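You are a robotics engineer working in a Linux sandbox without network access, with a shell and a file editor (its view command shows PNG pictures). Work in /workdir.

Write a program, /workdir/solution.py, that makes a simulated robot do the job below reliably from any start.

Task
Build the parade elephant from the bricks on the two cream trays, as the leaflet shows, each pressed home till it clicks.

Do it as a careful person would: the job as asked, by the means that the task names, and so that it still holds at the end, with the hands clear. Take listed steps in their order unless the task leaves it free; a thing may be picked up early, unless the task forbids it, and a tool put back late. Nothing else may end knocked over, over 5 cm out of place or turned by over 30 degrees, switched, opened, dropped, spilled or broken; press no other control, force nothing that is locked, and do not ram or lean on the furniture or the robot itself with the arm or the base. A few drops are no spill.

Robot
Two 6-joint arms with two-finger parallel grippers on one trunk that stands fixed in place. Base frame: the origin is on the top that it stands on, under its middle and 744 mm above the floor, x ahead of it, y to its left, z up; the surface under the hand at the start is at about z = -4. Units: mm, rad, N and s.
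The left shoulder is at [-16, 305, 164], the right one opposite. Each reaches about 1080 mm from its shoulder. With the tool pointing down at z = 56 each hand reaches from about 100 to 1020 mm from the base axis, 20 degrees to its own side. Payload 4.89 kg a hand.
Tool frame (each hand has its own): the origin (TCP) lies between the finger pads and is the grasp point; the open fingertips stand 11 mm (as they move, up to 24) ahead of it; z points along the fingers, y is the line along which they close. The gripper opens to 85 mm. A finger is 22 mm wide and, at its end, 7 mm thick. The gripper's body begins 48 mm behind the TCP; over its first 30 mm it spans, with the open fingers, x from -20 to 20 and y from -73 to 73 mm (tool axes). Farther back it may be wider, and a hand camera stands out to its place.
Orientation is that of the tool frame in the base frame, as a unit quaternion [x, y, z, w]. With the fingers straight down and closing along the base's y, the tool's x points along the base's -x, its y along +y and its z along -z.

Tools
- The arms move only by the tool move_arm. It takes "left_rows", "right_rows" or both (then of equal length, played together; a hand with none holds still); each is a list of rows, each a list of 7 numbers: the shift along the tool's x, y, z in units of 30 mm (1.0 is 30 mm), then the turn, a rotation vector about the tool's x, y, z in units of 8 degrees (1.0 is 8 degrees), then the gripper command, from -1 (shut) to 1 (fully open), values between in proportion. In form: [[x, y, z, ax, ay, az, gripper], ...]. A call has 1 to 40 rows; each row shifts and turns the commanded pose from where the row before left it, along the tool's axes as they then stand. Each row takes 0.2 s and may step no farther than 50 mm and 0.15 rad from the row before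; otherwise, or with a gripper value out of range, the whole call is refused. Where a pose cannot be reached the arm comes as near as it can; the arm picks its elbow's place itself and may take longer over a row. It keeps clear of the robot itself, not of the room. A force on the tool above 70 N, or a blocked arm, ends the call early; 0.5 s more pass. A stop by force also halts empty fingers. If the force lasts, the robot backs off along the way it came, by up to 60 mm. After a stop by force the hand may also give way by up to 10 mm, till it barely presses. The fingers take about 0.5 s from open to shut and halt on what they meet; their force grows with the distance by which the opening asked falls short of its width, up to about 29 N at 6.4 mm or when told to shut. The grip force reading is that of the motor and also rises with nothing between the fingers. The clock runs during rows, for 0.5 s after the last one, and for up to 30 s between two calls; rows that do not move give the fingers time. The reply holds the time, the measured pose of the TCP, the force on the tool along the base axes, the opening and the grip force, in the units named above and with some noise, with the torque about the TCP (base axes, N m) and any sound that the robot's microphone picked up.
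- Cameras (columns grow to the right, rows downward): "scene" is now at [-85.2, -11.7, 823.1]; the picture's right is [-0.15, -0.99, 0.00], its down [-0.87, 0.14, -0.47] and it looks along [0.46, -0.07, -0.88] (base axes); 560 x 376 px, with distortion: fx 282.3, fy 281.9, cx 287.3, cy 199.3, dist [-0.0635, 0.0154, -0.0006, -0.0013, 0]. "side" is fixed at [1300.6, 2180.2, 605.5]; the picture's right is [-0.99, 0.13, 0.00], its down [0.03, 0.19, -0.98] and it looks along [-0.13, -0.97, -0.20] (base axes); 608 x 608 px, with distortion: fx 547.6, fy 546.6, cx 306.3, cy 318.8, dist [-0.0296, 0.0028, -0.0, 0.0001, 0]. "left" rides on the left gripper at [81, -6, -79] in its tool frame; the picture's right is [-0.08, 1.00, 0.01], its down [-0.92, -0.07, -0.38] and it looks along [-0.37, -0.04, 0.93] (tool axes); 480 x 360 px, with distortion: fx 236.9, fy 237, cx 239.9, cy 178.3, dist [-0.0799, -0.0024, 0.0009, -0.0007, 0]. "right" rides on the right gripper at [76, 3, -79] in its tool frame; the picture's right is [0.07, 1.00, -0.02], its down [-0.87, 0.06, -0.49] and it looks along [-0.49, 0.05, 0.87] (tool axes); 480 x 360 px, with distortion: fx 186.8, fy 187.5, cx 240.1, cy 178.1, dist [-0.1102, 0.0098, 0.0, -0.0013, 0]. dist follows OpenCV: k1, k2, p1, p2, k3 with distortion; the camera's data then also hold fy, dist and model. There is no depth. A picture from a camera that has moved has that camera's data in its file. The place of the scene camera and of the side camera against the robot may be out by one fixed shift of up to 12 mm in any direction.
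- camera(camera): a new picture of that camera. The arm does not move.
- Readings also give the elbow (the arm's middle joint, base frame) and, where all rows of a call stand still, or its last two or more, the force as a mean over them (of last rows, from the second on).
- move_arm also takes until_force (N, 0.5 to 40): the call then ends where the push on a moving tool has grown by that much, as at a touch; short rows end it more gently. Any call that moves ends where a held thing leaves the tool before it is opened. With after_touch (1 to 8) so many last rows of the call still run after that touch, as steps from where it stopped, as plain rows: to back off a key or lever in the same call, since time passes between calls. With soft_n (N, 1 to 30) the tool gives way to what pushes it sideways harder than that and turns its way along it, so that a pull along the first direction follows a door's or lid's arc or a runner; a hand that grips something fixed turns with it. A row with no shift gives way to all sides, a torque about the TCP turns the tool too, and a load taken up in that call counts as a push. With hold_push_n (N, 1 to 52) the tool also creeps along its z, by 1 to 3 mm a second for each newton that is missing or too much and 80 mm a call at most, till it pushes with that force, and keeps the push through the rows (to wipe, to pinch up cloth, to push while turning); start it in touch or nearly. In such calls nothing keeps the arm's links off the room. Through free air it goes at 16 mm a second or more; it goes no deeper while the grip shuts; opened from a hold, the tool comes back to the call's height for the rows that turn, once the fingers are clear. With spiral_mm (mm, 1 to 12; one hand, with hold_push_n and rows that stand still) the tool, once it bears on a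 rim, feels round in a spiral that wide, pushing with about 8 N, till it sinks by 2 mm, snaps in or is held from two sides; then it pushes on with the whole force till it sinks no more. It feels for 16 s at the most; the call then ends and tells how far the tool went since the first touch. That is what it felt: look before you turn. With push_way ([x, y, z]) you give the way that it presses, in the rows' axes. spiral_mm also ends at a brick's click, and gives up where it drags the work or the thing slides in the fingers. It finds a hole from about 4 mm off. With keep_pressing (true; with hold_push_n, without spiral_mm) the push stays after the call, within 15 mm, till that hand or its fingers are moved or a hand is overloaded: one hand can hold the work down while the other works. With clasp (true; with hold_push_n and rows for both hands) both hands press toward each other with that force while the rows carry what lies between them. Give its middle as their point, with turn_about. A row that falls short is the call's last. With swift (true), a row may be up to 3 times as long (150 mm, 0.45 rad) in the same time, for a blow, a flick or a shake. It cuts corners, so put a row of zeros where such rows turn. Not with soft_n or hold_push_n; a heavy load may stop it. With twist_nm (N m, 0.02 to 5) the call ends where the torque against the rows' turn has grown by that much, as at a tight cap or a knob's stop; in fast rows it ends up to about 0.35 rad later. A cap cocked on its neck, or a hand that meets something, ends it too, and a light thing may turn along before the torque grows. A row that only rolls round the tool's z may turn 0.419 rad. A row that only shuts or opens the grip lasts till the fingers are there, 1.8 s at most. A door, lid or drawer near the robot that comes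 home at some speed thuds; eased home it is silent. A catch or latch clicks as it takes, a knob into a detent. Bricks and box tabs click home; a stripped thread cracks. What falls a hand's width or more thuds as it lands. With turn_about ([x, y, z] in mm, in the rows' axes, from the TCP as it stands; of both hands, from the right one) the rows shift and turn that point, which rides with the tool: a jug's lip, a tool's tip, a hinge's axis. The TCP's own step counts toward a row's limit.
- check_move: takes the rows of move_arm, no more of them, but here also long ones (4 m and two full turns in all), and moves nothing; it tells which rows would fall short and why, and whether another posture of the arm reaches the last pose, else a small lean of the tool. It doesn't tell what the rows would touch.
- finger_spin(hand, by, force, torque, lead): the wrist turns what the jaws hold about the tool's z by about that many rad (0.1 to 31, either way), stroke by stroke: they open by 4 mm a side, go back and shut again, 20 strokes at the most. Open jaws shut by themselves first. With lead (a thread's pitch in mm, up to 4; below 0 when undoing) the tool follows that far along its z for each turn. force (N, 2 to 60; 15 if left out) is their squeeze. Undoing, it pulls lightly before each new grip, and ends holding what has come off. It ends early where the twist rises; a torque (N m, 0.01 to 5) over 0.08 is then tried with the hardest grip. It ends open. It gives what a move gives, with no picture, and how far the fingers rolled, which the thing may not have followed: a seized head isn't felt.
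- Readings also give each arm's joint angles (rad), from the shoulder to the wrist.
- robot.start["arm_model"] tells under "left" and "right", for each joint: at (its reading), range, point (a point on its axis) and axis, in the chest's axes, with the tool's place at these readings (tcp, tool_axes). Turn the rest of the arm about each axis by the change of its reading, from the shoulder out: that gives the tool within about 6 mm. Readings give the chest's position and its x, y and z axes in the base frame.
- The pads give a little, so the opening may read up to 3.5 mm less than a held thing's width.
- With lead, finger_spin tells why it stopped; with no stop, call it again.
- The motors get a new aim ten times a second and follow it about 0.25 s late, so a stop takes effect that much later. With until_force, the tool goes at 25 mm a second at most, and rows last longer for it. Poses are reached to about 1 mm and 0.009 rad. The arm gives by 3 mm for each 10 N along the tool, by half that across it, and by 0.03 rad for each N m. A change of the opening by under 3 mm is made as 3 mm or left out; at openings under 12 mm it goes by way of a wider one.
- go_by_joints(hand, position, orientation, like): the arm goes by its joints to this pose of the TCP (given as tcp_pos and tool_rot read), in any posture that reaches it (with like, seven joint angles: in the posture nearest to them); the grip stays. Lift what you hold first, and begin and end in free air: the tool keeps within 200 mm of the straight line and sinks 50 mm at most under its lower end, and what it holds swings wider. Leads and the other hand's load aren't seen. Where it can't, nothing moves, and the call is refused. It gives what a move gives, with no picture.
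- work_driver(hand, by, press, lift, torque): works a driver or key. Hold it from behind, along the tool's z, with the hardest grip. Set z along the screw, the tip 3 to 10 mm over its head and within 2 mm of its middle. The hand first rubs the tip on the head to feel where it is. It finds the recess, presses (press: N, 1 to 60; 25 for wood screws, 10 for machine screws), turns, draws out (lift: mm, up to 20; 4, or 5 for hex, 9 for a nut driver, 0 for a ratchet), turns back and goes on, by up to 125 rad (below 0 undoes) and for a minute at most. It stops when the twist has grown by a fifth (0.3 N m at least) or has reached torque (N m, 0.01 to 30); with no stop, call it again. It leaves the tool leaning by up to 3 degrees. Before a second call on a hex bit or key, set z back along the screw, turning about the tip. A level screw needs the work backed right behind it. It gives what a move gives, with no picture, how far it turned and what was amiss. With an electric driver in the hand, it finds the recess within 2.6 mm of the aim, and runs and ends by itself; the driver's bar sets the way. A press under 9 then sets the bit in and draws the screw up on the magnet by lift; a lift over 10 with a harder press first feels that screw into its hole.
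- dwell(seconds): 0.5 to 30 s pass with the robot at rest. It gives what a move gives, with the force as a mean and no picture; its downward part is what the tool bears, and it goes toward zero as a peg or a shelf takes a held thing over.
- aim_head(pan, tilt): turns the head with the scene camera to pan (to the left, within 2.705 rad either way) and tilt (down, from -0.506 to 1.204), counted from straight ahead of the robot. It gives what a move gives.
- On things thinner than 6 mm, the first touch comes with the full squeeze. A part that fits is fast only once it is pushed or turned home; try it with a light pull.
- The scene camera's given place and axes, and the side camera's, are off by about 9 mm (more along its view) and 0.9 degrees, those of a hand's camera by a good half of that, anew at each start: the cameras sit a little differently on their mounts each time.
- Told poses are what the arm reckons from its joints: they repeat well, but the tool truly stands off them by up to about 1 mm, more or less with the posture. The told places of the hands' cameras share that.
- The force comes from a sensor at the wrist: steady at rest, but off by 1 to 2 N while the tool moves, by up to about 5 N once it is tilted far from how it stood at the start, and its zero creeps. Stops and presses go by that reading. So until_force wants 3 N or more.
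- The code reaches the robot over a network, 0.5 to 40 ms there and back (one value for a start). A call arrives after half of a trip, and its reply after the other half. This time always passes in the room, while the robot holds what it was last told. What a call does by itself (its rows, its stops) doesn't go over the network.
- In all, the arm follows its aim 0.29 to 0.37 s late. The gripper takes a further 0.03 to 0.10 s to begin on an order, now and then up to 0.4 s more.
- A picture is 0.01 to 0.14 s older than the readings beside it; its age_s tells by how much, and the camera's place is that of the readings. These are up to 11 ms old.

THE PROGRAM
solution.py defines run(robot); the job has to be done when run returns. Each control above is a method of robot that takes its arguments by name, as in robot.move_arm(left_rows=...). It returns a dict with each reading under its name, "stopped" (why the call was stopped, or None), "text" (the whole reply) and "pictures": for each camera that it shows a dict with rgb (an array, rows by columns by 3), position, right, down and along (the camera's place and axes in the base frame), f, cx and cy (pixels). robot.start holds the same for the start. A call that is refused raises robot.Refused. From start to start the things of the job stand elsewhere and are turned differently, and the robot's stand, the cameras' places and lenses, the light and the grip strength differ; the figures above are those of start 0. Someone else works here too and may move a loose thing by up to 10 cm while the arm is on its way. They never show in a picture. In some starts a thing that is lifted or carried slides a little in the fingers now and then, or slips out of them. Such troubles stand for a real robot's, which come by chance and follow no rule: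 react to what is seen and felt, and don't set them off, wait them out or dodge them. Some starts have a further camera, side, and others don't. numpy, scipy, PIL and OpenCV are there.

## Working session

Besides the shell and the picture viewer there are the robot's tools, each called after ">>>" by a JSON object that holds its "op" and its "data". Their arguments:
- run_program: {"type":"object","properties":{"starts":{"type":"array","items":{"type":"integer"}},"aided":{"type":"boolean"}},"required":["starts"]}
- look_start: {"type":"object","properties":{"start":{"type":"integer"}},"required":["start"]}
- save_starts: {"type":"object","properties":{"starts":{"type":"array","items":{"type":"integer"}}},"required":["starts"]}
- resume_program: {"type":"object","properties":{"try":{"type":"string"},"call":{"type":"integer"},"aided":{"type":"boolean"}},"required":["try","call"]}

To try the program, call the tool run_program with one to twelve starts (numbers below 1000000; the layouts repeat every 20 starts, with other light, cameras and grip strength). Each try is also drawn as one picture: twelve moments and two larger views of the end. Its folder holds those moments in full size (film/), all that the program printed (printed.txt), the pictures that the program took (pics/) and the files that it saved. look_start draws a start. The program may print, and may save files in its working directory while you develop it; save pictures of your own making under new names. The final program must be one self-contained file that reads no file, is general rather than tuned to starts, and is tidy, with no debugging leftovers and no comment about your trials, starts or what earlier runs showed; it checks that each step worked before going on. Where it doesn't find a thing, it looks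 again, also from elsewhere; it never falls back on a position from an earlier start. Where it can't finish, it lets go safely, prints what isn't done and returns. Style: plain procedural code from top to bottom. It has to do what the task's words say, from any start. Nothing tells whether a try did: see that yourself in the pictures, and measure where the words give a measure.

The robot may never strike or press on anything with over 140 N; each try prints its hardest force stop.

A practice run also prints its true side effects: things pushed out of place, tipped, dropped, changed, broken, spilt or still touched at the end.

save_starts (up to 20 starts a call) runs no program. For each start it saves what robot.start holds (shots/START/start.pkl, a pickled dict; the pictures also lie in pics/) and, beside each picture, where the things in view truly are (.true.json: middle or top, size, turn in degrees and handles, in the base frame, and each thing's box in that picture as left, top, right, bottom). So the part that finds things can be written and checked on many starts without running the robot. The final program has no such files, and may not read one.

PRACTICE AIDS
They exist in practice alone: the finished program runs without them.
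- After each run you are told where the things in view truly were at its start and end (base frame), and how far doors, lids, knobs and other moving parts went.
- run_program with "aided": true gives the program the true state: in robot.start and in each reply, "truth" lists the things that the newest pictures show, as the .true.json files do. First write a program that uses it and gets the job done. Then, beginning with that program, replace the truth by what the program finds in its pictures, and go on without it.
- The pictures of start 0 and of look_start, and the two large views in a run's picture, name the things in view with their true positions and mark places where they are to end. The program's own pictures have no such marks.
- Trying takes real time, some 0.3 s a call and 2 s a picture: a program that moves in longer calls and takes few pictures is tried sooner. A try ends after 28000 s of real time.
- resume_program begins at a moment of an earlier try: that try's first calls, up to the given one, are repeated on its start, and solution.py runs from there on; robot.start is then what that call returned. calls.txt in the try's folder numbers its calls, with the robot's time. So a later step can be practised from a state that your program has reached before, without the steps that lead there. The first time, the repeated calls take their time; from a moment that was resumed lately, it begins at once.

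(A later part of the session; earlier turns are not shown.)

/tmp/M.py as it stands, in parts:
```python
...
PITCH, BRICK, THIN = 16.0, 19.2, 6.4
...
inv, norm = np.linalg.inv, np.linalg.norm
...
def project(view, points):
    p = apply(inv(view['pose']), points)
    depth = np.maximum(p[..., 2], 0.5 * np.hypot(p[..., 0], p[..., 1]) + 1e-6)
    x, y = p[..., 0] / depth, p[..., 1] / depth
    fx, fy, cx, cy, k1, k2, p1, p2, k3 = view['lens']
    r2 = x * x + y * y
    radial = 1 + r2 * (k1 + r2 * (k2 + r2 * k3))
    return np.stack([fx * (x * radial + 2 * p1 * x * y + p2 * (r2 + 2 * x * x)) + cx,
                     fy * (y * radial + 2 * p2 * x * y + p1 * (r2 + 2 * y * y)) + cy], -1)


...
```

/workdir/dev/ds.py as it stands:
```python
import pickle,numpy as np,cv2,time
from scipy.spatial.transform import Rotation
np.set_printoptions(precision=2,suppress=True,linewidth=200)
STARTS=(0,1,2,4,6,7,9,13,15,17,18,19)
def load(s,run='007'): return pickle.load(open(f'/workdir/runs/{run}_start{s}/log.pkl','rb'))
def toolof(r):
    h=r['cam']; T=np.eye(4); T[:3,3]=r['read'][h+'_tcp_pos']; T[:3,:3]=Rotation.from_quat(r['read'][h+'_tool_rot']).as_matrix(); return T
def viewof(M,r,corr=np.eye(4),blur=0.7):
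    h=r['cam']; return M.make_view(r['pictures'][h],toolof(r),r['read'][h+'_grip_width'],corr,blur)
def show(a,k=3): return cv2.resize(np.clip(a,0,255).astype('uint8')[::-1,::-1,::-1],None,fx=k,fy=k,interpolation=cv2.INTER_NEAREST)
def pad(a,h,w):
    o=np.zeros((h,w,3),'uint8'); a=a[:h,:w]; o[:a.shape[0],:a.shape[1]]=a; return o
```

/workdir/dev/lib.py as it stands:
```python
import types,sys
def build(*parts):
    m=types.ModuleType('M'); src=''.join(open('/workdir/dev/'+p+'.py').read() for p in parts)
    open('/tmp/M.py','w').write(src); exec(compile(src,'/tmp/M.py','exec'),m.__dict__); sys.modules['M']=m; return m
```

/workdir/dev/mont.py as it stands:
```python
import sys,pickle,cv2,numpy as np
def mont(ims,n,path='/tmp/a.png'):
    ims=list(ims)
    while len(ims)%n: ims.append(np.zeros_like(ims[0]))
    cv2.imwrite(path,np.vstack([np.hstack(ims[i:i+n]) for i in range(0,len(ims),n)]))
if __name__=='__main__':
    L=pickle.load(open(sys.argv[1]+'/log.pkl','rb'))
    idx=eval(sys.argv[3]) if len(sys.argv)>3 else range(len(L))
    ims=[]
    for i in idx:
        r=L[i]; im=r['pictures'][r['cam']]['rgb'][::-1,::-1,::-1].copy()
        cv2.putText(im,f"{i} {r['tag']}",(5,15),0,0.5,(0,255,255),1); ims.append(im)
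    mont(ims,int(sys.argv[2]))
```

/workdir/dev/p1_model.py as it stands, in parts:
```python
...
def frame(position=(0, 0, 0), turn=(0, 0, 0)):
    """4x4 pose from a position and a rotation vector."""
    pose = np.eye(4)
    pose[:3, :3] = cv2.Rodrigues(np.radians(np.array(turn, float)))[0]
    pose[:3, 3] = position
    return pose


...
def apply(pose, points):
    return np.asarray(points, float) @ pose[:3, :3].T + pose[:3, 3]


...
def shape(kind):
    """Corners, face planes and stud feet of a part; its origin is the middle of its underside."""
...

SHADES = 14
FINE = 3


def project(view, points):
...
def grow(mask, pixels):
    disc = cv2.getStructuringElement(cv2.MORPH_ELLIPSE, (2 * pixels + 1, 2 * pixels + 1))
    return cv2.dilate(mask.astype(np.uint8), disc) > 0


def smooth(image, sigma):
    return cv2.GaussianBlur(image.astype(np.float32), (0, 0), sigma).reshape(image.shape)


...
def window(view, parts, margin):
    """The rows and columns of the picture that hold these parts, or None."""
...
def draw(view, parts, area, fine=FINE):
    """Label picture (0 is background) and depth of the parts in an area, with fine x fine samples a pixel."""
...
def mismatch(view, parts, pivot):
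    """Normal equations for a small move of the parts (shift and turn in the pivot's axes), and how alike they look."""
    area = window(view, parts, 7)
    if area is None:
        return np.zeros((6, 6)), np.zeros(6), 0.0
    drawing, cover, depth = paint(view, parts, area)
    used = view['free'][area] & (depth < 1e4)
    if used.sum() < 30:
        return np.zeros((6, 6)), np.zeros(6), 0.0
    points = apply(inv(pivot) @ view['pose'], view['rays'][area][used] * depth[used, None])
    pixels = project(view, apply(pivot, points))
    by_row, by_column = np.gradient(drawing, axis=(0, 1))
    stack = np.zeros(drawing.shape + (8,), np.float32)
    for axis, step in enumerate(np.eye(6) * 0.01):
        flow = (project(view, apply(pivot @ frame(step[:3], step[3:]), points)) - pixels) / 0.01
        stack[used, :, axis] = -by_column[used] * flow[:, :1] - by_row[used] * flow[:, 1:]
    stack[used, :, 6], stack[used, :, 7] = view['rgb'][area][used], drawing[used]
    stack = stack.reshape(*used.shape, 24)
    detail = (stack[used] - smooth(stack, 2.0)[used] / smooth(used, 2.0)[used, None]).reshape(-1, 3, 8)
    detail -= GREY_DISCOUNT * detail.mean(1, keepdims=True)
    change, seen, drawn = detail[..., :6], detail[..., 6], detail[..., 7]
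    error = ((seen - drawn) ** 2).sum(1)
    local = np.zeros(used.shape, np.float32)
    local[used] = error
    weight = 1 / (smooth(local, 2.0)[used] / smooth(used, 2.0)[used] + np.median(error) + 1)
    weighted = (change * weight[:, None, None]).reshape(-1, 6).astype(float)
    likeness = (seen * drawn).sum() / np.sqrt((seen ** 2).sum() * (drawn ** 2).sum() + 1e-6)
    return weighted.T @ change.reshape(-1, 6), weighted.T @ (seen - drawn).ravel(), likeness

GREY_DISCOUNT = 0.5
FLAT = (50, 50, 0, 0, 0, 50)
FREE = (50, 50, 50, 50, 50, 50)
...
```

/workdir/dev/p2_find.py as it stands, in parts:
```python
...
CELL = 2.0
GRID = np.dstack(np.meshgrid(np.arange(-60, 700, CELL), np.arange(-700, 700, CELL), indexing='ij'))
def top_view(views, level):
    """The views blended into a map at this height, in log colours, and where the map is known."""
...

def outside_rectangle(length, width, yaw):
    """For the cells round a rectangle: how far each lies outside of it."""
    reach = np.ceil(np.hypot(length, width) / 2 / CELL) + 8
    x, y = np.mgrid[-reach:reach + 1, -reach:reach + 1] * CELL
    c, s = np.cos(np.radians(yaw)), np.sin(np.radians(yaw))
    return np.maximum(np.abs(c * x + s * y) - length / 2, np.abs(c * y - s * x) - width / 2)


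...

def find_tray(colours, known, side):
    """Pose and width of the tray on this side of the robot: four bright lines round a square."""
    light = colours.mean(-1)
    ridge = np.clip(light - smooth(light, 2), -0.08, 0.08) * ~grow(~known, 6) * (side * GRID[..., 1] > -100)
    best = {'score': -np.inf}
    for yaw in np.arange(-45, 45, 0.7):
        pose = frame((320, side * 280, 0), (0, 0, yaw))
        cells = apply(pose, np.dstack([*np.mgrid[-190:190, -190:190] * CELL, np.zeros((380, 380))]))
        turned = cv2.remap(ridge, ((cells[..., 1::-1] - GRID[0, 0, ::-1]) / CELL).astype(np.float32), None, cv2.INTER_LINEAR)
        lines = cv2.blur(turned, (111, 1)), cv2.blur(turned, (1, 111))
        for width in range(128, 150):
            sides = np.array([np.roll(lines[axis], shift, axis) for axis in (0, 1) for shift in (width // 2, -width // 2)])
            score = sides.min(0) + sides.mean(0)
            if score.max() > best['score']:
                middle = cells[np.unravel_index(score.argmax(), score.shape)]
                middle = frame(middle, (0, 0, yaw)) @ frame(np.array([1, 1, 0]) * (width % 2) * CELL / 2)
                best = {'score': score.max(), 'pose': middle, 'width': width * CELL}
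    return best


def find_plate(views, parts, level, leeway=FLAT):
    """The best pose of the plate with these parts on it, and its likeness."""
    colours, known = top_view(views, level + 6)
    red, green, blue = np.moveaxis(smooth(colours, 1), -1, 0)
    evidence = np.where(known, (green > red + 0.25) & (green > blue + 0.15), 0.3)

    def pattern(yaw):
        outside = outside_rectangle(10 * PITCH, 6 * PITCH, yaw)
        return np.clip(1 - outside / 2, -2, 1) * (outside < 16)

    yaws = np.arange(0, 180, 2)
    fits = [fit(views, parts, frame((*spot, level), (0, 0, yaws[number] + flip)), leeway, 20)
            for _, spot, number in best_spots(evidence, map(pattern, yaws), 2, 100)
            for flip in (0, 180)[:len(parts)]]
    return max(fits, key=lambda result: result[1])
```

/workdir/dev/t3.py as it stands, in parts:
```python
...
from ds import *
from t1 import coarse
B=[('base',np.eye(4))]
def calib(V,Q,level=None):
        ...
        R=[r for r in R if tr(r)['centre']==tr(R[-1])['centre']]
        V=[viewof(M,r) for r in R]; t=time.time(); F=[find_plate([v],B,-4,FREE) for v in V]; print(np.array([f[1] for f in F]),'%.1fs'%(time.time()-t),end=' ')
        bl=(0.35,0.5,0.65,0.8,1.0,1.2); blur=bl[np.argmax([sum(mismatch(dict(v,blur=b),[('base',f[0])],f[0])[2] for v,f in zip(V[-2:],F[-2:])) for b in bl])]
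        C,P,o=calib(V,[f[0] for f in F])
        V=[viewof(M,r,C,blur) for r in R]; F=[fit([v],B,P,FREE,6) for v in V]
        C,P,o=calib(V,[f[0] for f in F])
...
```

View /tmp/a.png

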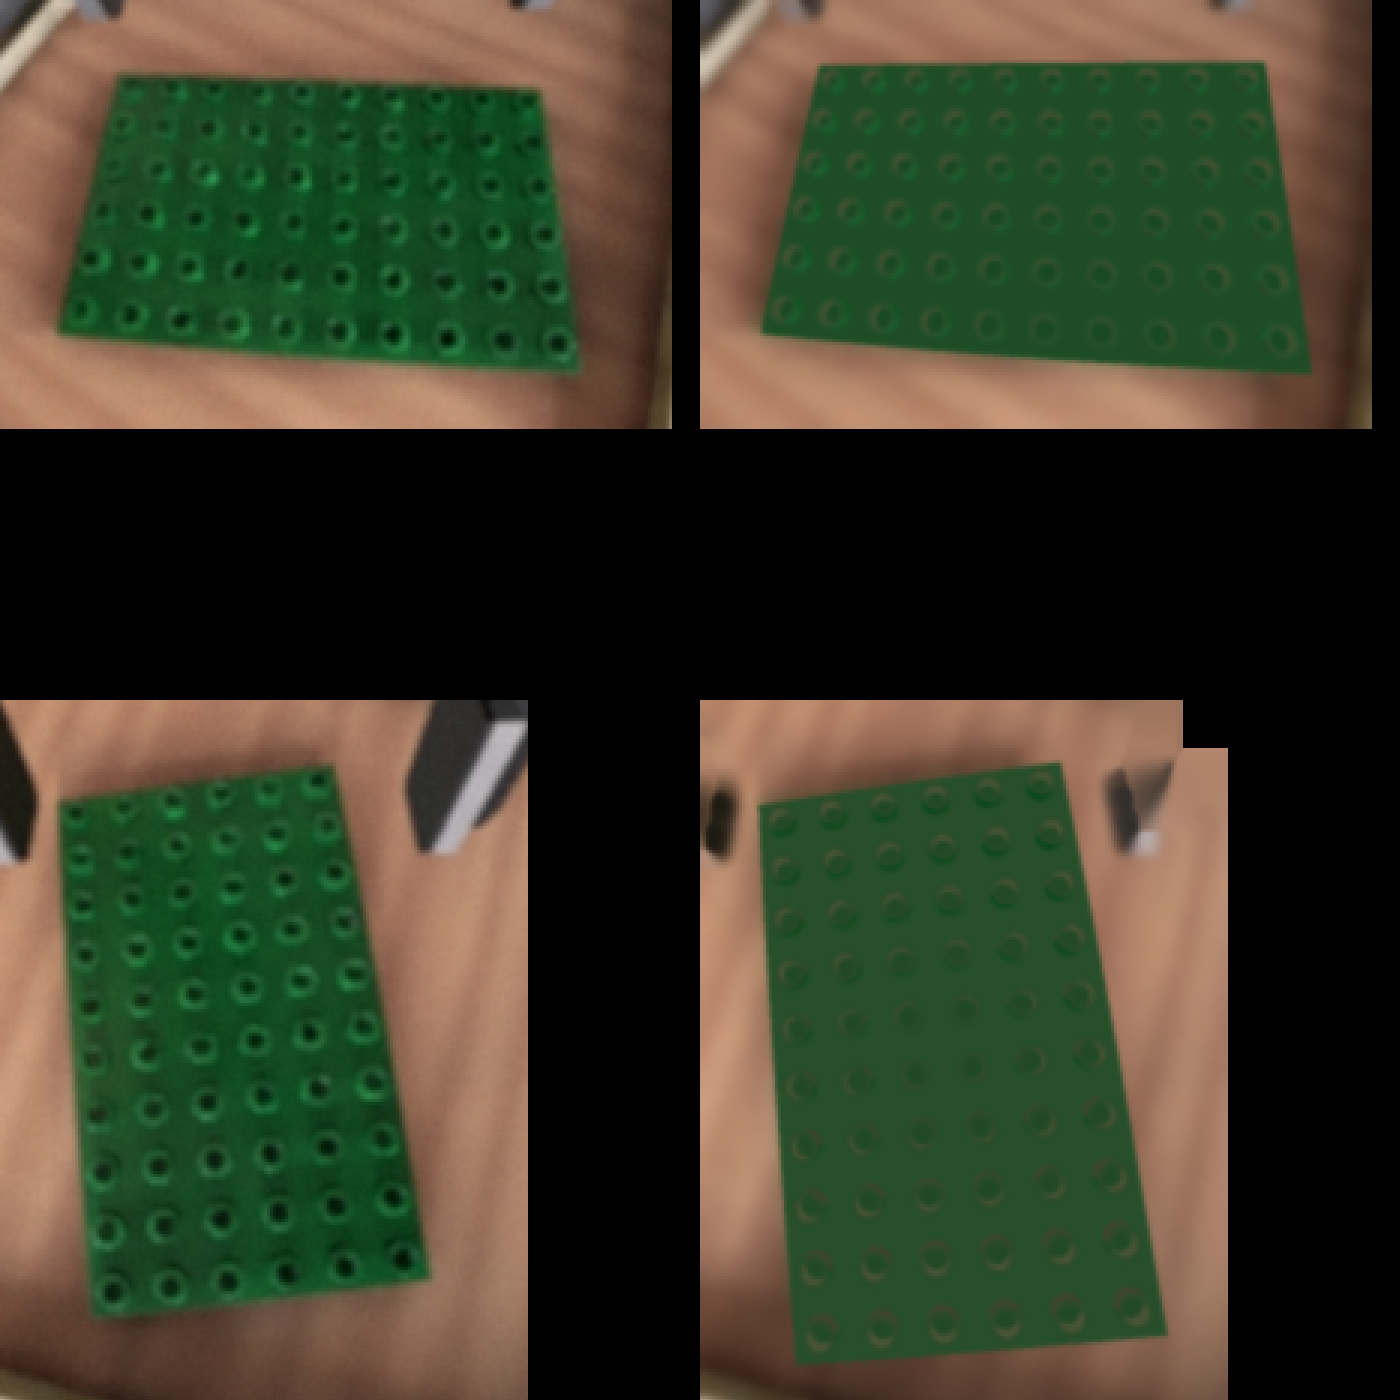

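```bash
cd /workdir/dev && python3 - <<'E'
s=open('p1_model.py').read()
s=s[:s.index('GREY_DISCOUNT = 0.5')]+'''
def shrunk(view, factor):
    """The view at a lower resolution."""
    if factor == 1:
        return view
    rgb, rays, free = (cv2.resize(view[key].astype(np.float32), None, fx=1 / factor, fy=1 / factor, interpolation=cv2.INTER_AREA)
                       for key in ('rgb', 'rays', 'free'))
    fx, fy, cx, cy, *distortion = view['lens']
    lens = (fx / factor, fy / factor, (cx + 0.5) / factor - 0.5, (cy + 0.5) / factor - 0.5, *distortion)
    return dict(view, rgb=smooth(rgb, 0.7), rays=rays, free=free > 0.9, lens=lens, blur=0.8)


def without(view, parts):
    """The view less the pixels that these parts cover."""
    area, free = window(view, parts, 6) if parts else None, view['free'].copy()
    if area:
        free[area] &= ~grow(draw(view, parts, area, 1)[0] > 0, 2)
    return dict(view, free=free)


def share_in_view(view, parts):
    """The share of the parts' studs that lie in the free part of the picture."""
    pixels = np.vstack([project(view, apply(pose, shape(kind)[2])) for kind, pose in parts])
    return cv2.remap(view['free'].astype(np.uint8), pixels[None].astype(np.float32), None, cv2.INTER_NEAREST).mean()


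def placed(pose, parts):
    return [(kind, pose @ place) for kind, place in parts]


def alone(kind):
    return [(kind, np.eye(4))]


def fit(views, parts, pose, leeway=FLAT, scales=(1,), rounds=8):
    """Moves a rigid group of parts, given in the frame pose, till it matches the views, from coarse to fine.

    leeway says how far each shift and turn may be expected to go.  Gives the pose and the likeness (1 at best).
    """
    stiffness = np.diag(1 / np.maximum(leeway, 1e-4) ** 2)
    moved = np.zeros(6)
    for scale in scales:
        scaled = [shrunk(view, scale) for view in views]
        for _ in range(rounds):
            normals, pulls, likenesses = zip(*[mismatch(view, placed(pose, parts), pose) for view in scaled])
            step = np.linalg.solve(sum(normals) + stiffness, sum(pulls) - stiffness @ moved)
            step /= max(1.0, np.abs(step).max() / (3 * scale))
            pose, moved = pose @ frame(step[:3], step[3:]), moved + step
            if np.abs(step).max() < 0.04 * scale ** 2:
                break
    weights = [min(1.0, share_in_view(view, placed(pose, parts)) / 0.4) for view in views]
    return pose, np.dot(weights, likenesses) / max(1.0, sum(weights))
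'''
s=s.replace("SHADES = 14\nFINE = 3\n","SHADES, FINE = 14, 3\nFLAT, FREE = (50, 50, 0, 0, 0, 50), (50, 50, 50, 50, 50, 50)\n").replace("GREY_DISCOUNT * ","0.5 * ")
open('p1_model.py','w').write(s)
s=open('p2_find.py').read()
s=s.replace("leeway, 20)","leeway, (4, 2, 1))").replace("np.arange(0, 180, 2)","np.arange(0, 180, 5)")
open('p2_find.py','w').write(s)
s=open('t3.py').read()
s=s.replace("FREE,6)","FREE)").replace("FLAT,4)","FLAT)").replace("find_plate([v],B,-4,FREE)","find_plate([v],B,-4,(50,50,50,1,1,50))").replace("from t1 import coarse\n","")
open('t3.py','w').write(s)
E
python3 t3.py | cut -c1-190; python3 t6.py
```

```text
[0.81 0.8  0.82 0.83 0.82] 9.4s 0 l 1.2 [ 4.67  0.38 -1.91 -0.32 -0.3   0.56] [ 304.01 -104.45   -4.65] -11.75 [304.0, -105.0] -4.0 touch 34.7 rms 0.11 l 0.84 [0.04 0.04 0.07 0.02 0.17]
[0.83 0.84 0.84 0.86 0.82] 6.3s 0 r 0.8 [ 7.42  5.09 -3.36  0.03  0.3  -0.57] [ 304.25 -104.17   -4.89] -10.54 [304.0, -105.0] -4.0 touch 35.9 rms 0.10 l 0.82 [0.04 0.03 0.11 0.07 0.19]
[0.84 0.84 0.8  0.83 0.81] 4.6s 1 l 0.65 [ 6.05  0.57 -5.22 -0.29 -0.19  0.8 ] [318.85 -35.03  -5.96] -25.79 [320.0, -35.0] -7.0 touch 34.0 rms 0.09 l 0.80 [0.08 0.1  0.06 0.1  0.06]
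[0.82 0.84 0.82 0.85 0.83] 4.4s 1 r 0.8 [ 5.27  4.1  -0.85  0.41 -0.59  0.75] [319.14 -34.81 -10.16] -26.11 [320.0, -35.0] -7.0 touch 38.0 rms 0.14 l 0.82 [0.08 0.05 0.23 0.08 0.22]
[0.85 0.84 0.83 0.85 0.83] 7.8s 2 l 1.0 [1.49 0.06 3.16 0.18 0.36 0.76] [422.22 -17.5   -3.09] -31.07 [422.0, -17.0] -3.0 touch 34.5 rms 0.24 l 0.83 [0.19 0.1  0.29 0.18 0.41]
[0.87 0.88 0.89 0.88 0.9 ] 4.7s 2 r 1.0 [-1.11  4.39  1.06 -0.34  0.08  0.69] [421.66 -16.21  -3.56] -32.17 [422.0, -17.0] -3.0 touch 35.7 rms 0.12 l 0.89 [0.03 0.08 0.15 0.02 0.36]
[0.86 0.82 0.89 0.86 0.83] 4.7s 4 l 0.8 [  45.14  243.   -225.9   -25.05   38.08   62.22] [389.55 -39.59 520.63] -41.69 [380.0, 28.0] -4.0 touch -489.9 rms 136.32 l 0.05 [ 0.    0.    0.    
[0.82 0.85 0.85 0.87 0.86] 5.1s 4 r 0.8 [-4.69 -1.85 -3.72  0.2   0.05  0.53] [379.08  28.06  -5.16] 27.04 [380.0, 28.0] -4.0 touch 36.2 rms 0.10 l 0.83 [0.02 0.02 0.22 0.02 0.05]
[0.84 0.82 0.81 0.83 0.85] 5.3s 6 l 0.8 [ 1.15 -2.97 -8.75 -0.5   0.28 -0.14] [283.49 -32.7   -1.57] -8.30 [283.0, -33.0] 0.0 touch 36.2 rms 0.07 l 0.80 [0.02 0.01 0.08 0.04 0.13]
[0.83 0.88 0.87 0.88 0.83] 4.9s 6 r 0.8 [-9.7   0.2   0.76  0.02  0.19  0.64] [283.8  -32.67  -0.31] -8.91 [284.0, -32.0] 0.0 touch 34.8 rms 0.10 l 0.83 [0.14 0.08 0.02 0.07 0.16]
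[0.84 0.8  0.82 0.84 0.86] 5.6s 7 l 1.2 [-0.55 -3.8  -4.29  0.25  0.15  0.49] [230.59 -61.25  -1.1 ] 4.88 [230.0, -61.0] 0.0 touch 35.6 rms 0.15 l 0.82 [0.14 0.06 0.19 0.1  0.12]
[0.82 0.85 0.84 0.88 0.82] 4.9s 7 r 0.8 [ 5.01 -5.91 -9.08 -0.02 -0.24  0.59] [230.4  -60.92  -0.46] 3.74 [230.0, -61.0] 0.0 touch 35.2 rms 0.10 l 0.81 [0.08 0.09 0.17 0.03 0.11]
[0.86 0.84 0.86 0.85 0.89] 4.9s 9 l 1.2 [-1.66  4.21  5.54  0.55  0.6   0.1 ] [256.56  -1.32  -8.57] 35.67 [257.0, -2.0] -6.0 touch 37.0 rms 0.20 l 0.88 [0.16 0.1  0.24 0.21 0.22]
[0.83 0.85 0.88 0.88 0.88] 5.4s 9 r 1.0 [-3.75  3.72 -1.67 -0.01  0.2   0.25] [257.55  -0.3   -6.38] 35.60 [257.0, -1.0] -6.0 touch 34.7 rms 0.12 l 0.86 [0.09 0.05 0.11 0.06 0.08]
[0.84 0.84 0.85 0.84 0.86] 6.0s 13 l 1.2 [ 0.64  1.12 -9.16 -0.39 -0.15 -0.39] [343.43  -0.34  -7.98] -68.72 [344.0, -1.0] -6.0 touch 36.2 rms 0.16 l 0.90 [0.03 0.08 0.16 0.04 0.13]
[0.85 0.86 0.88 0.86 0.91] 5.5s 13 r 1.2 [ -6.16  -0.61 -16.81  -0.23   0.23  -0.57] [343.96  -0.42  -5.99] -68.19 [344.0, -1.0] -6.0 touch 34.2 rms 0.16 l 0.90 [0.16 0.09 0.06 0.09 0.19]
[0.87 0.87 0.84 0.87 0.85] 5.7s 15 l 0.65 [-5.12  3.68  0.03 -0.08  0.04 -0.52] [386.11 -70.25  -2.24] -45.65 [386.0, -71.0] -1.0 touch 35.6 rms 0.08 l 0.85 [0.1  0.07 0.08 0.1  0.04]
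[0.86 0.86 0.87 0.87 0.89] 6.4s 15 r 1.0 [ 2.53  1.87 -1.86 -0.46  0.53  0.96] [385.74 -70.37  -3.14] -46.92 [386.0, -71.0] -1.0 touch 35.5 rms 0.13 l 0.88 [0.11 0.14 0.04 0.1  0.08]
[0.82 0.83 0.79 0.86 0.76] 5.6s 17 l 0.8 [ 1.15  4.12  0.79 -0.03  0.45  0.29] [280.65  20.74  -5.53] 76.32 [281.0, 21.0] -6.0 touch 33.9 rms 0.06 l 0.76 [0.06 0.02 0.11 0.03 0.11]
[0.8  0.85 0.87 0.87 0.83] 4.9s 17 r 0.65 [-7.79  7.73  2.7   0.39  0.08  0.67] [280.75  20.87  -6.96] 75.89 [281.0, 21.0] -6.0 touch 35.3 rms 0.08 l 0.80 [0.03 0.05 0.09 0.04 0.22]
[0.84 0.84 0.84 0.85 0.88] 5.2s 18 l 1.0 [ 2.2  -0.66 -6.27  0.29  0.2   0.63] [270.48  -9.78  -2.9 ] -40.91 [270.0, -9.0] -3.0 touch 35.1 rms 0.11 l 0.87 [0.1  0.03 0.2  0.08 0.3 ]
[0.8  0.8  0.83 0.81 0.85] 7.5s 18 r 1.2 [-2.46 -3.83  8.29 -0.36 -0.34  0.52] [270.36  -9.47  -3.05] -41.16 [270.0, -10.0] -3.0 touch 35.0 rms 0.18 l 0.85 [0.1  0.09 0.21 0.09 0.27]
[0.86 0.91 0.88 0.91] 4.1s 19 l 1.0 [ 4.48 -0.68 -5.02  0.65 -0.77  0.48] [ 381.78 -132.4    -3.21] 77.01 [381.0, -132.0] -1.0 touch 26.9 rms 0.10 l 0.89 [0.05 0.1  0.06 0.17]
[0.85 0.57 0.88 0.89 0.9 ] 5.1s 19 r 0.8 [ 16.46 -39.07  90.52  -4.79 -11.66  41.29] [ 341.44 -192.61 -102.33] 36.25 [381.0, -132.0] -1.0 touch 125.3 rms 2.21 l 0.36 [2.27 0.42 2.15 1.59 5.6
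0 left [333.07 181.25] 1.2 278.0 0.101 1.6s [135.85 128.79 125.7  131.92]
0 right [ 325.91 -377.44] -3.0 278.0 0.122 1.6s [127.47 129.61 138.37 133.92]
1 left [349.64 237.91] 6.1 278.0 0.117 1.5s [ 93.83 110.11 136.15 124.12]
1 right [ 405.99 -280.74] 8.2 278.0 0.105 1.7s [131.57  77.92 133.82 128.31]
2 left [440.06 247.41] -19.8 276.0 0.145 1.6s [ 95.4  133.82 108.14 108.36]
2 right [ 315.82 -272.48] -6.5 278.0 0.077 1.8s [ 88.63 120.12 126.55  87.47]Traceback (most recent call last):
  File "/workdir/dev/t6.py", line 17, in <module>
    print(s,h,T['pose'][:2,3],'%.1f'%yaw_of(T['pose']),T['width'],'%.3f'%T['score'],'%.1fs'%t,np.max(ext,0))
                                                                                              ~~~~~~^^^^^^^
    return _wrapreduction(a, np.maximum, 'max', axis, None, out,
                          keepdims=keepdims, initial=initial, where=where)
    return ufunc.reduce(obj, axis, dtype, out, **passkwargs)
           ~~~~~~~~~~~~^^^^^^^^^^^^^^^^^^^^^^^^^^^^^^^^^^^^^
ValueError: zero-size array to reduction operation maximum which has no identity
```

View /tmp/a.png

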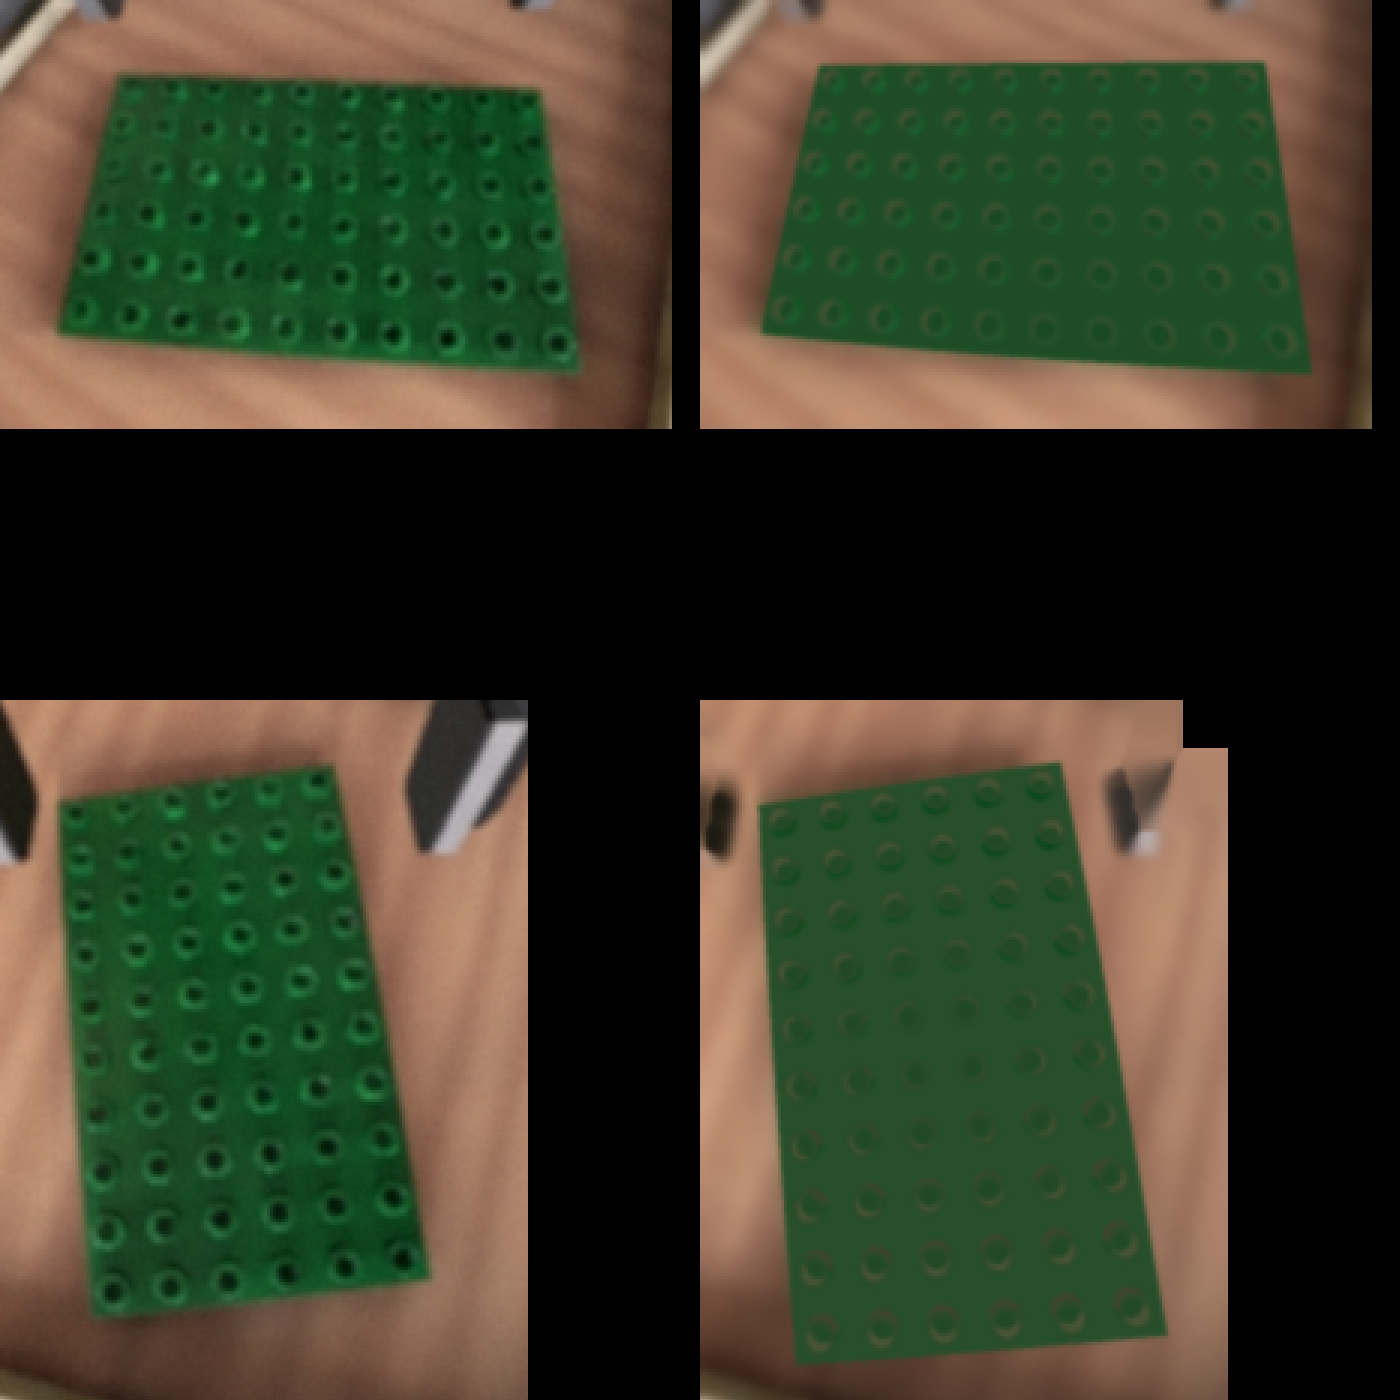

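```bash
cd /workdir/dev && python3 - <<'E'
s=open('p1_model.py').read()
s=s.replace("0.5 * np.hypot(p[..., 0], p[..., 1])","0.2 * np.hypot(p[..., 0], p[..., 1])").replace("    r2 = x * x + y * y\n","    r2 = np.minimum(x * x + y * y, FIELD ** 2)\n").replace("< 1.55)","< FIELD)").replace("SHADES, FINE = 14, 3","SHADES, FINE, FIELD = 14, 3, 1.55")
open('p1_model.py','w').write(s)
E
cat > /tmp/d.py <<'E'
import sys; sys.path.insert(0,'/workdir/dev')
import lib; M=lib.build('p1_model','p2_find')
from M import *
from ds import *
from mont import mont
f0=M.fit; b0=M.best_spots
def f(*a):
    r=f0(*a); print(a[2][:3,3],r[0][:3,3],r[1]); return r
def b(*a):
    r=b0(*a); print(r); return r
M.fit=f; M.best_spots=b
ims=[]
for s,i in ((4,6),(19,18)):
    v=viewof(M,load(s)[i]); print(v['lens']); find_plate([v],alone('base'),-4,(50,50,50,1,1,50)); ims.append(show(v['rgb']*(0.5+0.5*v['free'][...,None]),1))
mont(ims,2)
E
python3 /tmp/d.py
```

```text
(154.2, 154.4, 239.1, 180.4, np.float64(-0.1393), np.float64(0.022), np.float64(-0.0019), np.float64(0.0018), np.float64(0.0))
[(np.float32(3580.3818), array([376.,  24.]), np.int64(5)), (np.float32(1210.0), array([608., -72.]), np.int64(0))]
[376.  24.  -4.] [375.84  23.95  -6.94] 0.8211053013801575
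[608. -72.  -4.] [648.28 -76.94 -23.4 ] 0.8880339860916138
(151.8, 152.2, 235.3, 177.8, np.float64(-0.0747), np.float64(0.023), np.float64(-0.0007), np.float64(-0.001), np.float64(0.0))
[(np.float32(2642.2485), array([384., -92.]), np.int64(16)), (np.float32(1097.1), array([ 376., -192.]), np.int64(18))]
[384. -92.  -4.] [388.31 -91.82  -6.67] 0.5730767250061035
[ 376. -192.   -4.] [ 372.67 -192.09   -7.95] 0.261837363243103
```

```bash
cd /workdir/dev && python3 - <<'E'
s=open('p2_find.py').read()
s=s[:s.index('def find_plate')]+'''def find_plate(views, parts, level, leeway=FLAT):
    """Pose and likeness of the green plate with these parts on it, wherever it is."""
    colours, known = top_view(views, level + 6)
    red, green, blue = np.moveaxis(smooth(colours, 1), -1, 0)
    evidence = np.where(known, (green > red + 0.25) & (green > blue + 0.15), 0.1)
    _, spot, yaw = best_rectangles(evidence, 10 * PITCH, 6 * PITCH, 1)[0]
    fits = [fit(views, parts, frame((*spot, level), (0, 0, yaw + flip)), leeway, (4, 2, 1)) for flip in (0, 180)[:len(parts)]]
    return max(fits, key=lambda result: result[1])
'''
a=s.index('def outside_rectangle'); b=s.index('def find_tray')
s=s[:a]+'''def best_rectangles(evidence, length, width, count):
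    """Where the map shows filled rectangles of this size best, as (score up to 1, middle, yaw)."""
    reach = np.ceil(np.hypot(length, width) / 2 / CELL) + 8
    x, y = np.mgrid[-reach:reach + 1, -reach:reach + 1] * CELL
    best, yaws = np.full(evidence.shape, -np.inf), np.zeros(evidence.shape)
    for yaw in range(0, 90 if length == width else 180, 5):
        c, s = np.cos(np.radians(yaw)), np.sin(np.radians(yaw))
        outside = np.maximum(np.abs(c * x + s * y) - length / 2, np.abs(c * y - s * x) - width / 2)
        pattern = np.clip(0.7 - outside / 2, -0.8, 1) * (outside < 10)
        score = cv2.filter2D(evidence.astype(np.float32), -1, pattern / pattern[pattern > 0].sum())
        yaws[score > best] = yaw
        best = np.maximum(best, score)
    found = []
    for _ in range(count):
        cell = np.unravel_index(best.argmax(), best.shape)
        found.append((best[cell], GRID[cell], yaws[cell]))
        best[norm(GRID - GRID[cell], axis=-1) < 22] = -np.inf
    return found


'''+s[b:]
open('p2_find.py','w').write(s)
s=open('t3.py').read()
s=s.replace("        bl=(0.35","        R,V,F=zip(*[x for x in zip(R,V,F) if x[2][1]>0.7])\n        bl=(0.35")
s=s.replace("C,P,o=calib(V,[f[0] for f in F])\n        V=[viewof(M,r,C,blur) for r in R]; G","C,P,o=calib(V,[f[0] for f in F],R[-1]['touch'][2]-33.9 if s!=19 else -1)\n        V=[viewof(M,r,C,blur) for r in R]; G")
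open('t3.py','w').write(s)
E
python3 t3.py | cut -c1-190; rm /tmp/a.png; python3 t6.py
```

```text
[0.8  0.8  0.82 0.82 0.82] 4.9s 0 l 1.2 [ 4.73  0.33 -2.7  -0.41 -0.31  0.44] [ 304.05 -104.51   -3.8 ] -11.63 [304.0, -105.0] -4.0 touch 33.9 rms 0.12 l 0.84 [0.12 0.08 0.05 0.06 0.18]
[0.83 0.84 0.84 0.86 0.82] 3.7s 0 r 0.8 [ 7.55  5.25 -5.24 -0.15  0.34 -0.85] [ 304.39 -104.13   -2.91] -10.28 [304.0, -105.0] -4.0 touch 33.9 rms 0.15 l 0.82 [0.2  0.15 0.19 0.04 0.19]
[0.84 0.84 0.8  0.83 0.81] 3.5s 1 l 0.65 [ 6.05  0.58 -5.28 -0.3  -0.19  0.79] [318.85 -35.04  -5.9 ] -25.79 [320.0, -35.0] -7.0 touch 33.9 rms 0.09 l 0.80 [0.08 0.1  0.07 0.1  0.06]
[0.82 0.84 0.82 0.85 0.83] 3.4s 1 r 0.8 [ 5.42  4.01 -4.62  0.01 -0.57  0.44] [319.45 -34.76  -6.11] -25.84 [320.0, -35.0] -7.0 touch 33.9 rms 0.21 l 0.82 [0.4  0.36 0.3  0.12 0.25]
[0.85 0.84 0.83 0.85 0.83] 5.1s 2 l 1.0 [1.58 0.09 2.6  0.12 0.35 0.67] [422.24 -17.54  -2.5 ] -30.98 [422.0, -17.0] -3.0 touch 33.9 rms 0.24 l 0.83 [0.2  0.11 0.29 0.18 0.41]
[0.87 0.88 0.89 0.88 0.9 ] 3.5s 2 r 1.0 [-1.03  4.32 -0.57 -0.52  0.1   0.52] [421.78 -16.19  -1.8 ] -32.02 [422.0, -17.0] -3.0 touch 33.9 rms 0.14 l 0.89 [0.17 0.1  0.12 0.09 0.37]
[0.86 0.82 0.82 0.86 0.83] 3.4s 4 l 0.8 [ 1.82  3.01 -1.91 -0.27  0.35  0.56] [378.5   27.76  -3.2 ] 26.86 [380.0, 28.0] -4.0 touch 33.9 rms 0.10 l 0.82 [0.07 0.07 0.15 0.06 0.09]
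[0.82 0.85 0.85 0.87 0.86] 3.4s 4 r 0.8 [-4.61 -1.72 -5.82 -0.01 -0.01  0.53] [379.25  28.06  -2.9 ] 27.03 [380.0, 28.0] -4.0 touch 33.9 rms 0.13 l 0.83 [0.26 0.2  0.15 0.14 0.04]
[0.84 0.82 0.81 0.83 0.85] 3.7s 6 l 0.8 [  1.29  -2.82 -10.82  -0.74   0.26  -0.42] [283.59 -32.84   0.7 ] -8.02 [283.0, -33.0] 0.0 touch 33.9 rms 0.12 l 0.80 [0.23 0.16 0.15 0.09 0.15]
[0.83 0.88 0.87 0.88 0.83] 3.3s 6 r 0.8 [-9.65  0.23 -0.09 -0.06  0.18  0.57] [283.87 -32.66   0.6 ] -8.85 [284.0, -32.0] 0.0 touch 33.9 rms 0.11 l 0.83 [0.18 0.1  0.04 0.07 0.16]
[0.84 0.8  0.82 0.84 0.86] 3.9s 7 l 1.2 [-0.33 -3.81 -5.81  0.09  0.13  0.27] [230.66 -61.36   0.6 ] 5.09 [230.0, -61.0] 0.0 touch 33.9 rms 0.16 l 0.82 [0.25 0.15 0.19 0.18 0.11]
[0.82 0.85 0.84 0.88 0.81] 3.5s 7 r 0.65 [  5.14  -5.89 -10.2   -0.16  -0.24   0.49] [230.49 -60.91   0.8 ] 3.82 [230.0, -61.0] 0.0 touch 33.9 rms 0.11 l 0.82 [0.14 0.15 0.19 0.04 0.12]
[0.86 0.84 0.86 0.85 0.89] 3.9s 9 l 1.2 [-1.26  4.22  2.68  0.2   0.68 -0.47] [256.7   -1.52  -5.5 ] 36.22 [257.0, -2.0] -6.0 touch 33.9 rms 0.22 l 0.88 [0.37 0.2  0.15 0.3  0.26]
[0.83 0.85 0.88 0.88 0.88] 3.5s 9 r 1.0 [-3.72  3.69 -2.39 -0.09  0.19  0.24] [257.6   -0.29  -5.6 ] 35.62 [257.0, -1.0] -6.0 touch 33.9 rms 0.12 l 0.86 [0.12 0.09 0.08 0.07 0.08]
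[0.84 0.84 0.85 0.84 0.86] 4.3s 13 l 1.2 [  0.98   1.37 -11.29  -0.58  -0.18  -0.57] [343.51  -0.49  -5.71] -68.57 [344.0, -1.0] -6.0 touch 33.9 rms 0.20 l 0.90 [0.26 0.15 0.14 0.14 0.13]
[0.85 0.86 0.88 0.86 0.91] 3.7s 13 r 1.2 [ -6.15  -0.63 -17.07  -0.27   0.23  -0.62] [343.98  -0.42  -5.7 ] -68.14 [344.0, -1.0] -6.0 touch 33.9 rms 0.16 l 0.90 [0.18 0.08 0.04 0.09 0.2 ]
[0.87 0.87 0.84 0.87 0.85] 3.4s 15 l 0.65 [-4.99  3.88 -1.65 -0.25  0.01 -0.65] [386.16 -70.37  -0.5 ] -45.53 [386.0, -71.0] -1.0 touch 33.9 rms 0.11 l 0.85 [0.23 0.12 0.07 0.14 0.03]
[0.86 0.86 0.87 0.87 0.89] 3.9s 15 r 1.0 [ 2.53  1.9  -3.37 -0.65  0.56  0.72] [385.84 -70.33  -1.5 ] -46.70 [386.0, -71.0] -1.0 touch 33.9 rms 0.15 l 0.88 [0.21 0.13 0.07 0.16 0.07]
[0.82 0.83 0.79 0.86 0.76] 3.9s 17 l 0.8 [ 1.14  4.12  0.76 -0.04  0.46  0.28] [280.65  20.74  -5.5 ] 76.33 [281.0, 21.0] -6.0 touch 33.9 rms 0.06 l 0.76 [0.07 0.02 0.11 0.03 0.11]
[0.8  0.86 0.87 0.87 0.83] 3.5s 17 r 0.65 [-7.62  7.83  1.42  0.24  0.09  0.49] [280.86  20.89  -5.6 ] 76.07 [281.0, 21.0] -6.0 touch 33.9 rms 0.10 l 0.80 [0.15 0.11 0.1  0.04 0.22]
[0.84 0.84 0.84 0.85 0.88] 3.9s 18 l 1.0 [ 2.29 -0.49 -7.4   0.18  0.17  0.55] [270.52  -9.87  -1.7 ] -40.84 [270.0, -9.0] -3.0 touch 33.9 rms 0.12 l 0.87 [0.21 0.06 0.17 0.12 0.29]
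[0.8  0.8  0.83 0.81 0.85] 4.3s 18 r 1.2 [-2.5  -3.72  7.25 -0.49 -0.31  0.39] [270.44  -9.46  -1.9 ] -41.03 [270.0, -10.0] -3.0 touch 33.9 rms 0.18 l 0.85 [0.17 0.1  0.25 0.06 0.27]
[0.86 0.91 0.88 0.91] 3.0s 19 l 1.0 [ 4.58 -0.37 -7.09  0.55 -0.84  0.5 ] [ 381.73 -132.69   -1.  ] 76.99 [381.0, -132.0] -1.0 touch 24.7 rms 0.11 l 0.89 [0.01 0.05 0.06 0.22]
[0.85 0.85 0.88 0.89 0.9 ] 3.5s 19 r 0.8 [-10.7   -2.95  -7.44  -0.72   0.11   0.03] [ 382.38 -130.5    -1.  ] 78.24 [381.0, -132.0] -1.0 touch 24.0 rms 0.17 l 0.87 [0.11 0.27 0.42 0.14 0.27
0 left [333.07 181.25] 1.2 278.0 0.107 1.9s [135.85 128.79 125.7  131.92]
0 right [ 327.65 -378.7 ] -3.7 276.0 0.114 1.8s [125.68 130.97 139.69 132.  ]
1 left [349.64 237.91] 6.1 278.0 0.118 1.8s [ 93.83 110.11 136.15 124.12]
1 right [ 407.96 -280.46] 8.2 278.0 0.102 1.9s [129.57  77.92 135.82 128.31]
2 left [440.06 247.41] -19.8 276.0 0.145 1.8s [ 95.4  133.82 108.14 108.36]
2 right [ 315.73 -272.53] -5.8 278.0 0.079 1.8s [ 89.14 119.76 126.91  87.93]
4 left [391.14 295.44] -3.7 276.0 0.123 1.8s [ 98.95 119.88 110.88 109.28]
4 right [ 348.06 -206.75] -1.6 276.0 0.111 2.0s [102.05 125.19 116.02 121.84]
6 left [275.02 231.05] 1.2 276.0 0.146 1.8s [121.34 119.19 130.02 112.76]
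6 right [ 319.63 -299.02] 1.9 278.0 0.072 1.7s [110.18  98.35 134.57 114.53]
7 left [339.05 221.36] 9.6 278.0 0.097 1.9s [129.83 135.46 131.64  81.81]
7 right [ 329.12 -305.9 ] 8.9 278.0 0.093 1.9s [ 90.87 124.49 134.09 115.89]
9 left [332.42 272.02] -4.4 278.0 0.085 1.8s [123.06 114.38 136.76 111.68]
9 right [ 337.88 -284.5 ] -1.6 276.0 0.121 1.7s [127.96 130.34 124.95 119.96]
13 left [280.95 250.69] 1.9 276.0 0.131 1.7s [126.49 107.32 105.25 135.36]
13 right [ 287.65 -268.89] -3.7 274.0 0.088 1.7s [ 94.85 129.43 122.77 126.25]
15 left [365.37 214.94] 1.2 276.0 0.118 1.7s [110.87 112.58 132.69 136.42]
15 right [ 391.51 -333.81] 2.6 278.0 0.095 1.7s [127.87 114.77 126.44 119.86]
17 left [314.61 289.33] 8.2 276.0 0.151 1.7s [132.97 129.35  88.55  68.08]
17 right [ 352.81 -237.41] 8.9 278.0 0.119 1.6s [119.19  86.29 121.24 131.63]
18 left [316.64 257.05] -0.9 278.0 0.093 1.5s [106.71 132.8  104.72 132.35]
18 right [ 285.9  -283.05] -1.6 276.0 0.096 1.5s [117.26 134.21 129.64 136.17]
19 left [369.07 136.52] -6.5 278.0 0.096 1.6s [131.75 130.75 134.29 112.79]
19 right [ 309.11 -369.43] -4.4 276.0 0.122 1.6s [106.11 105.82 135.28 129.88]
```

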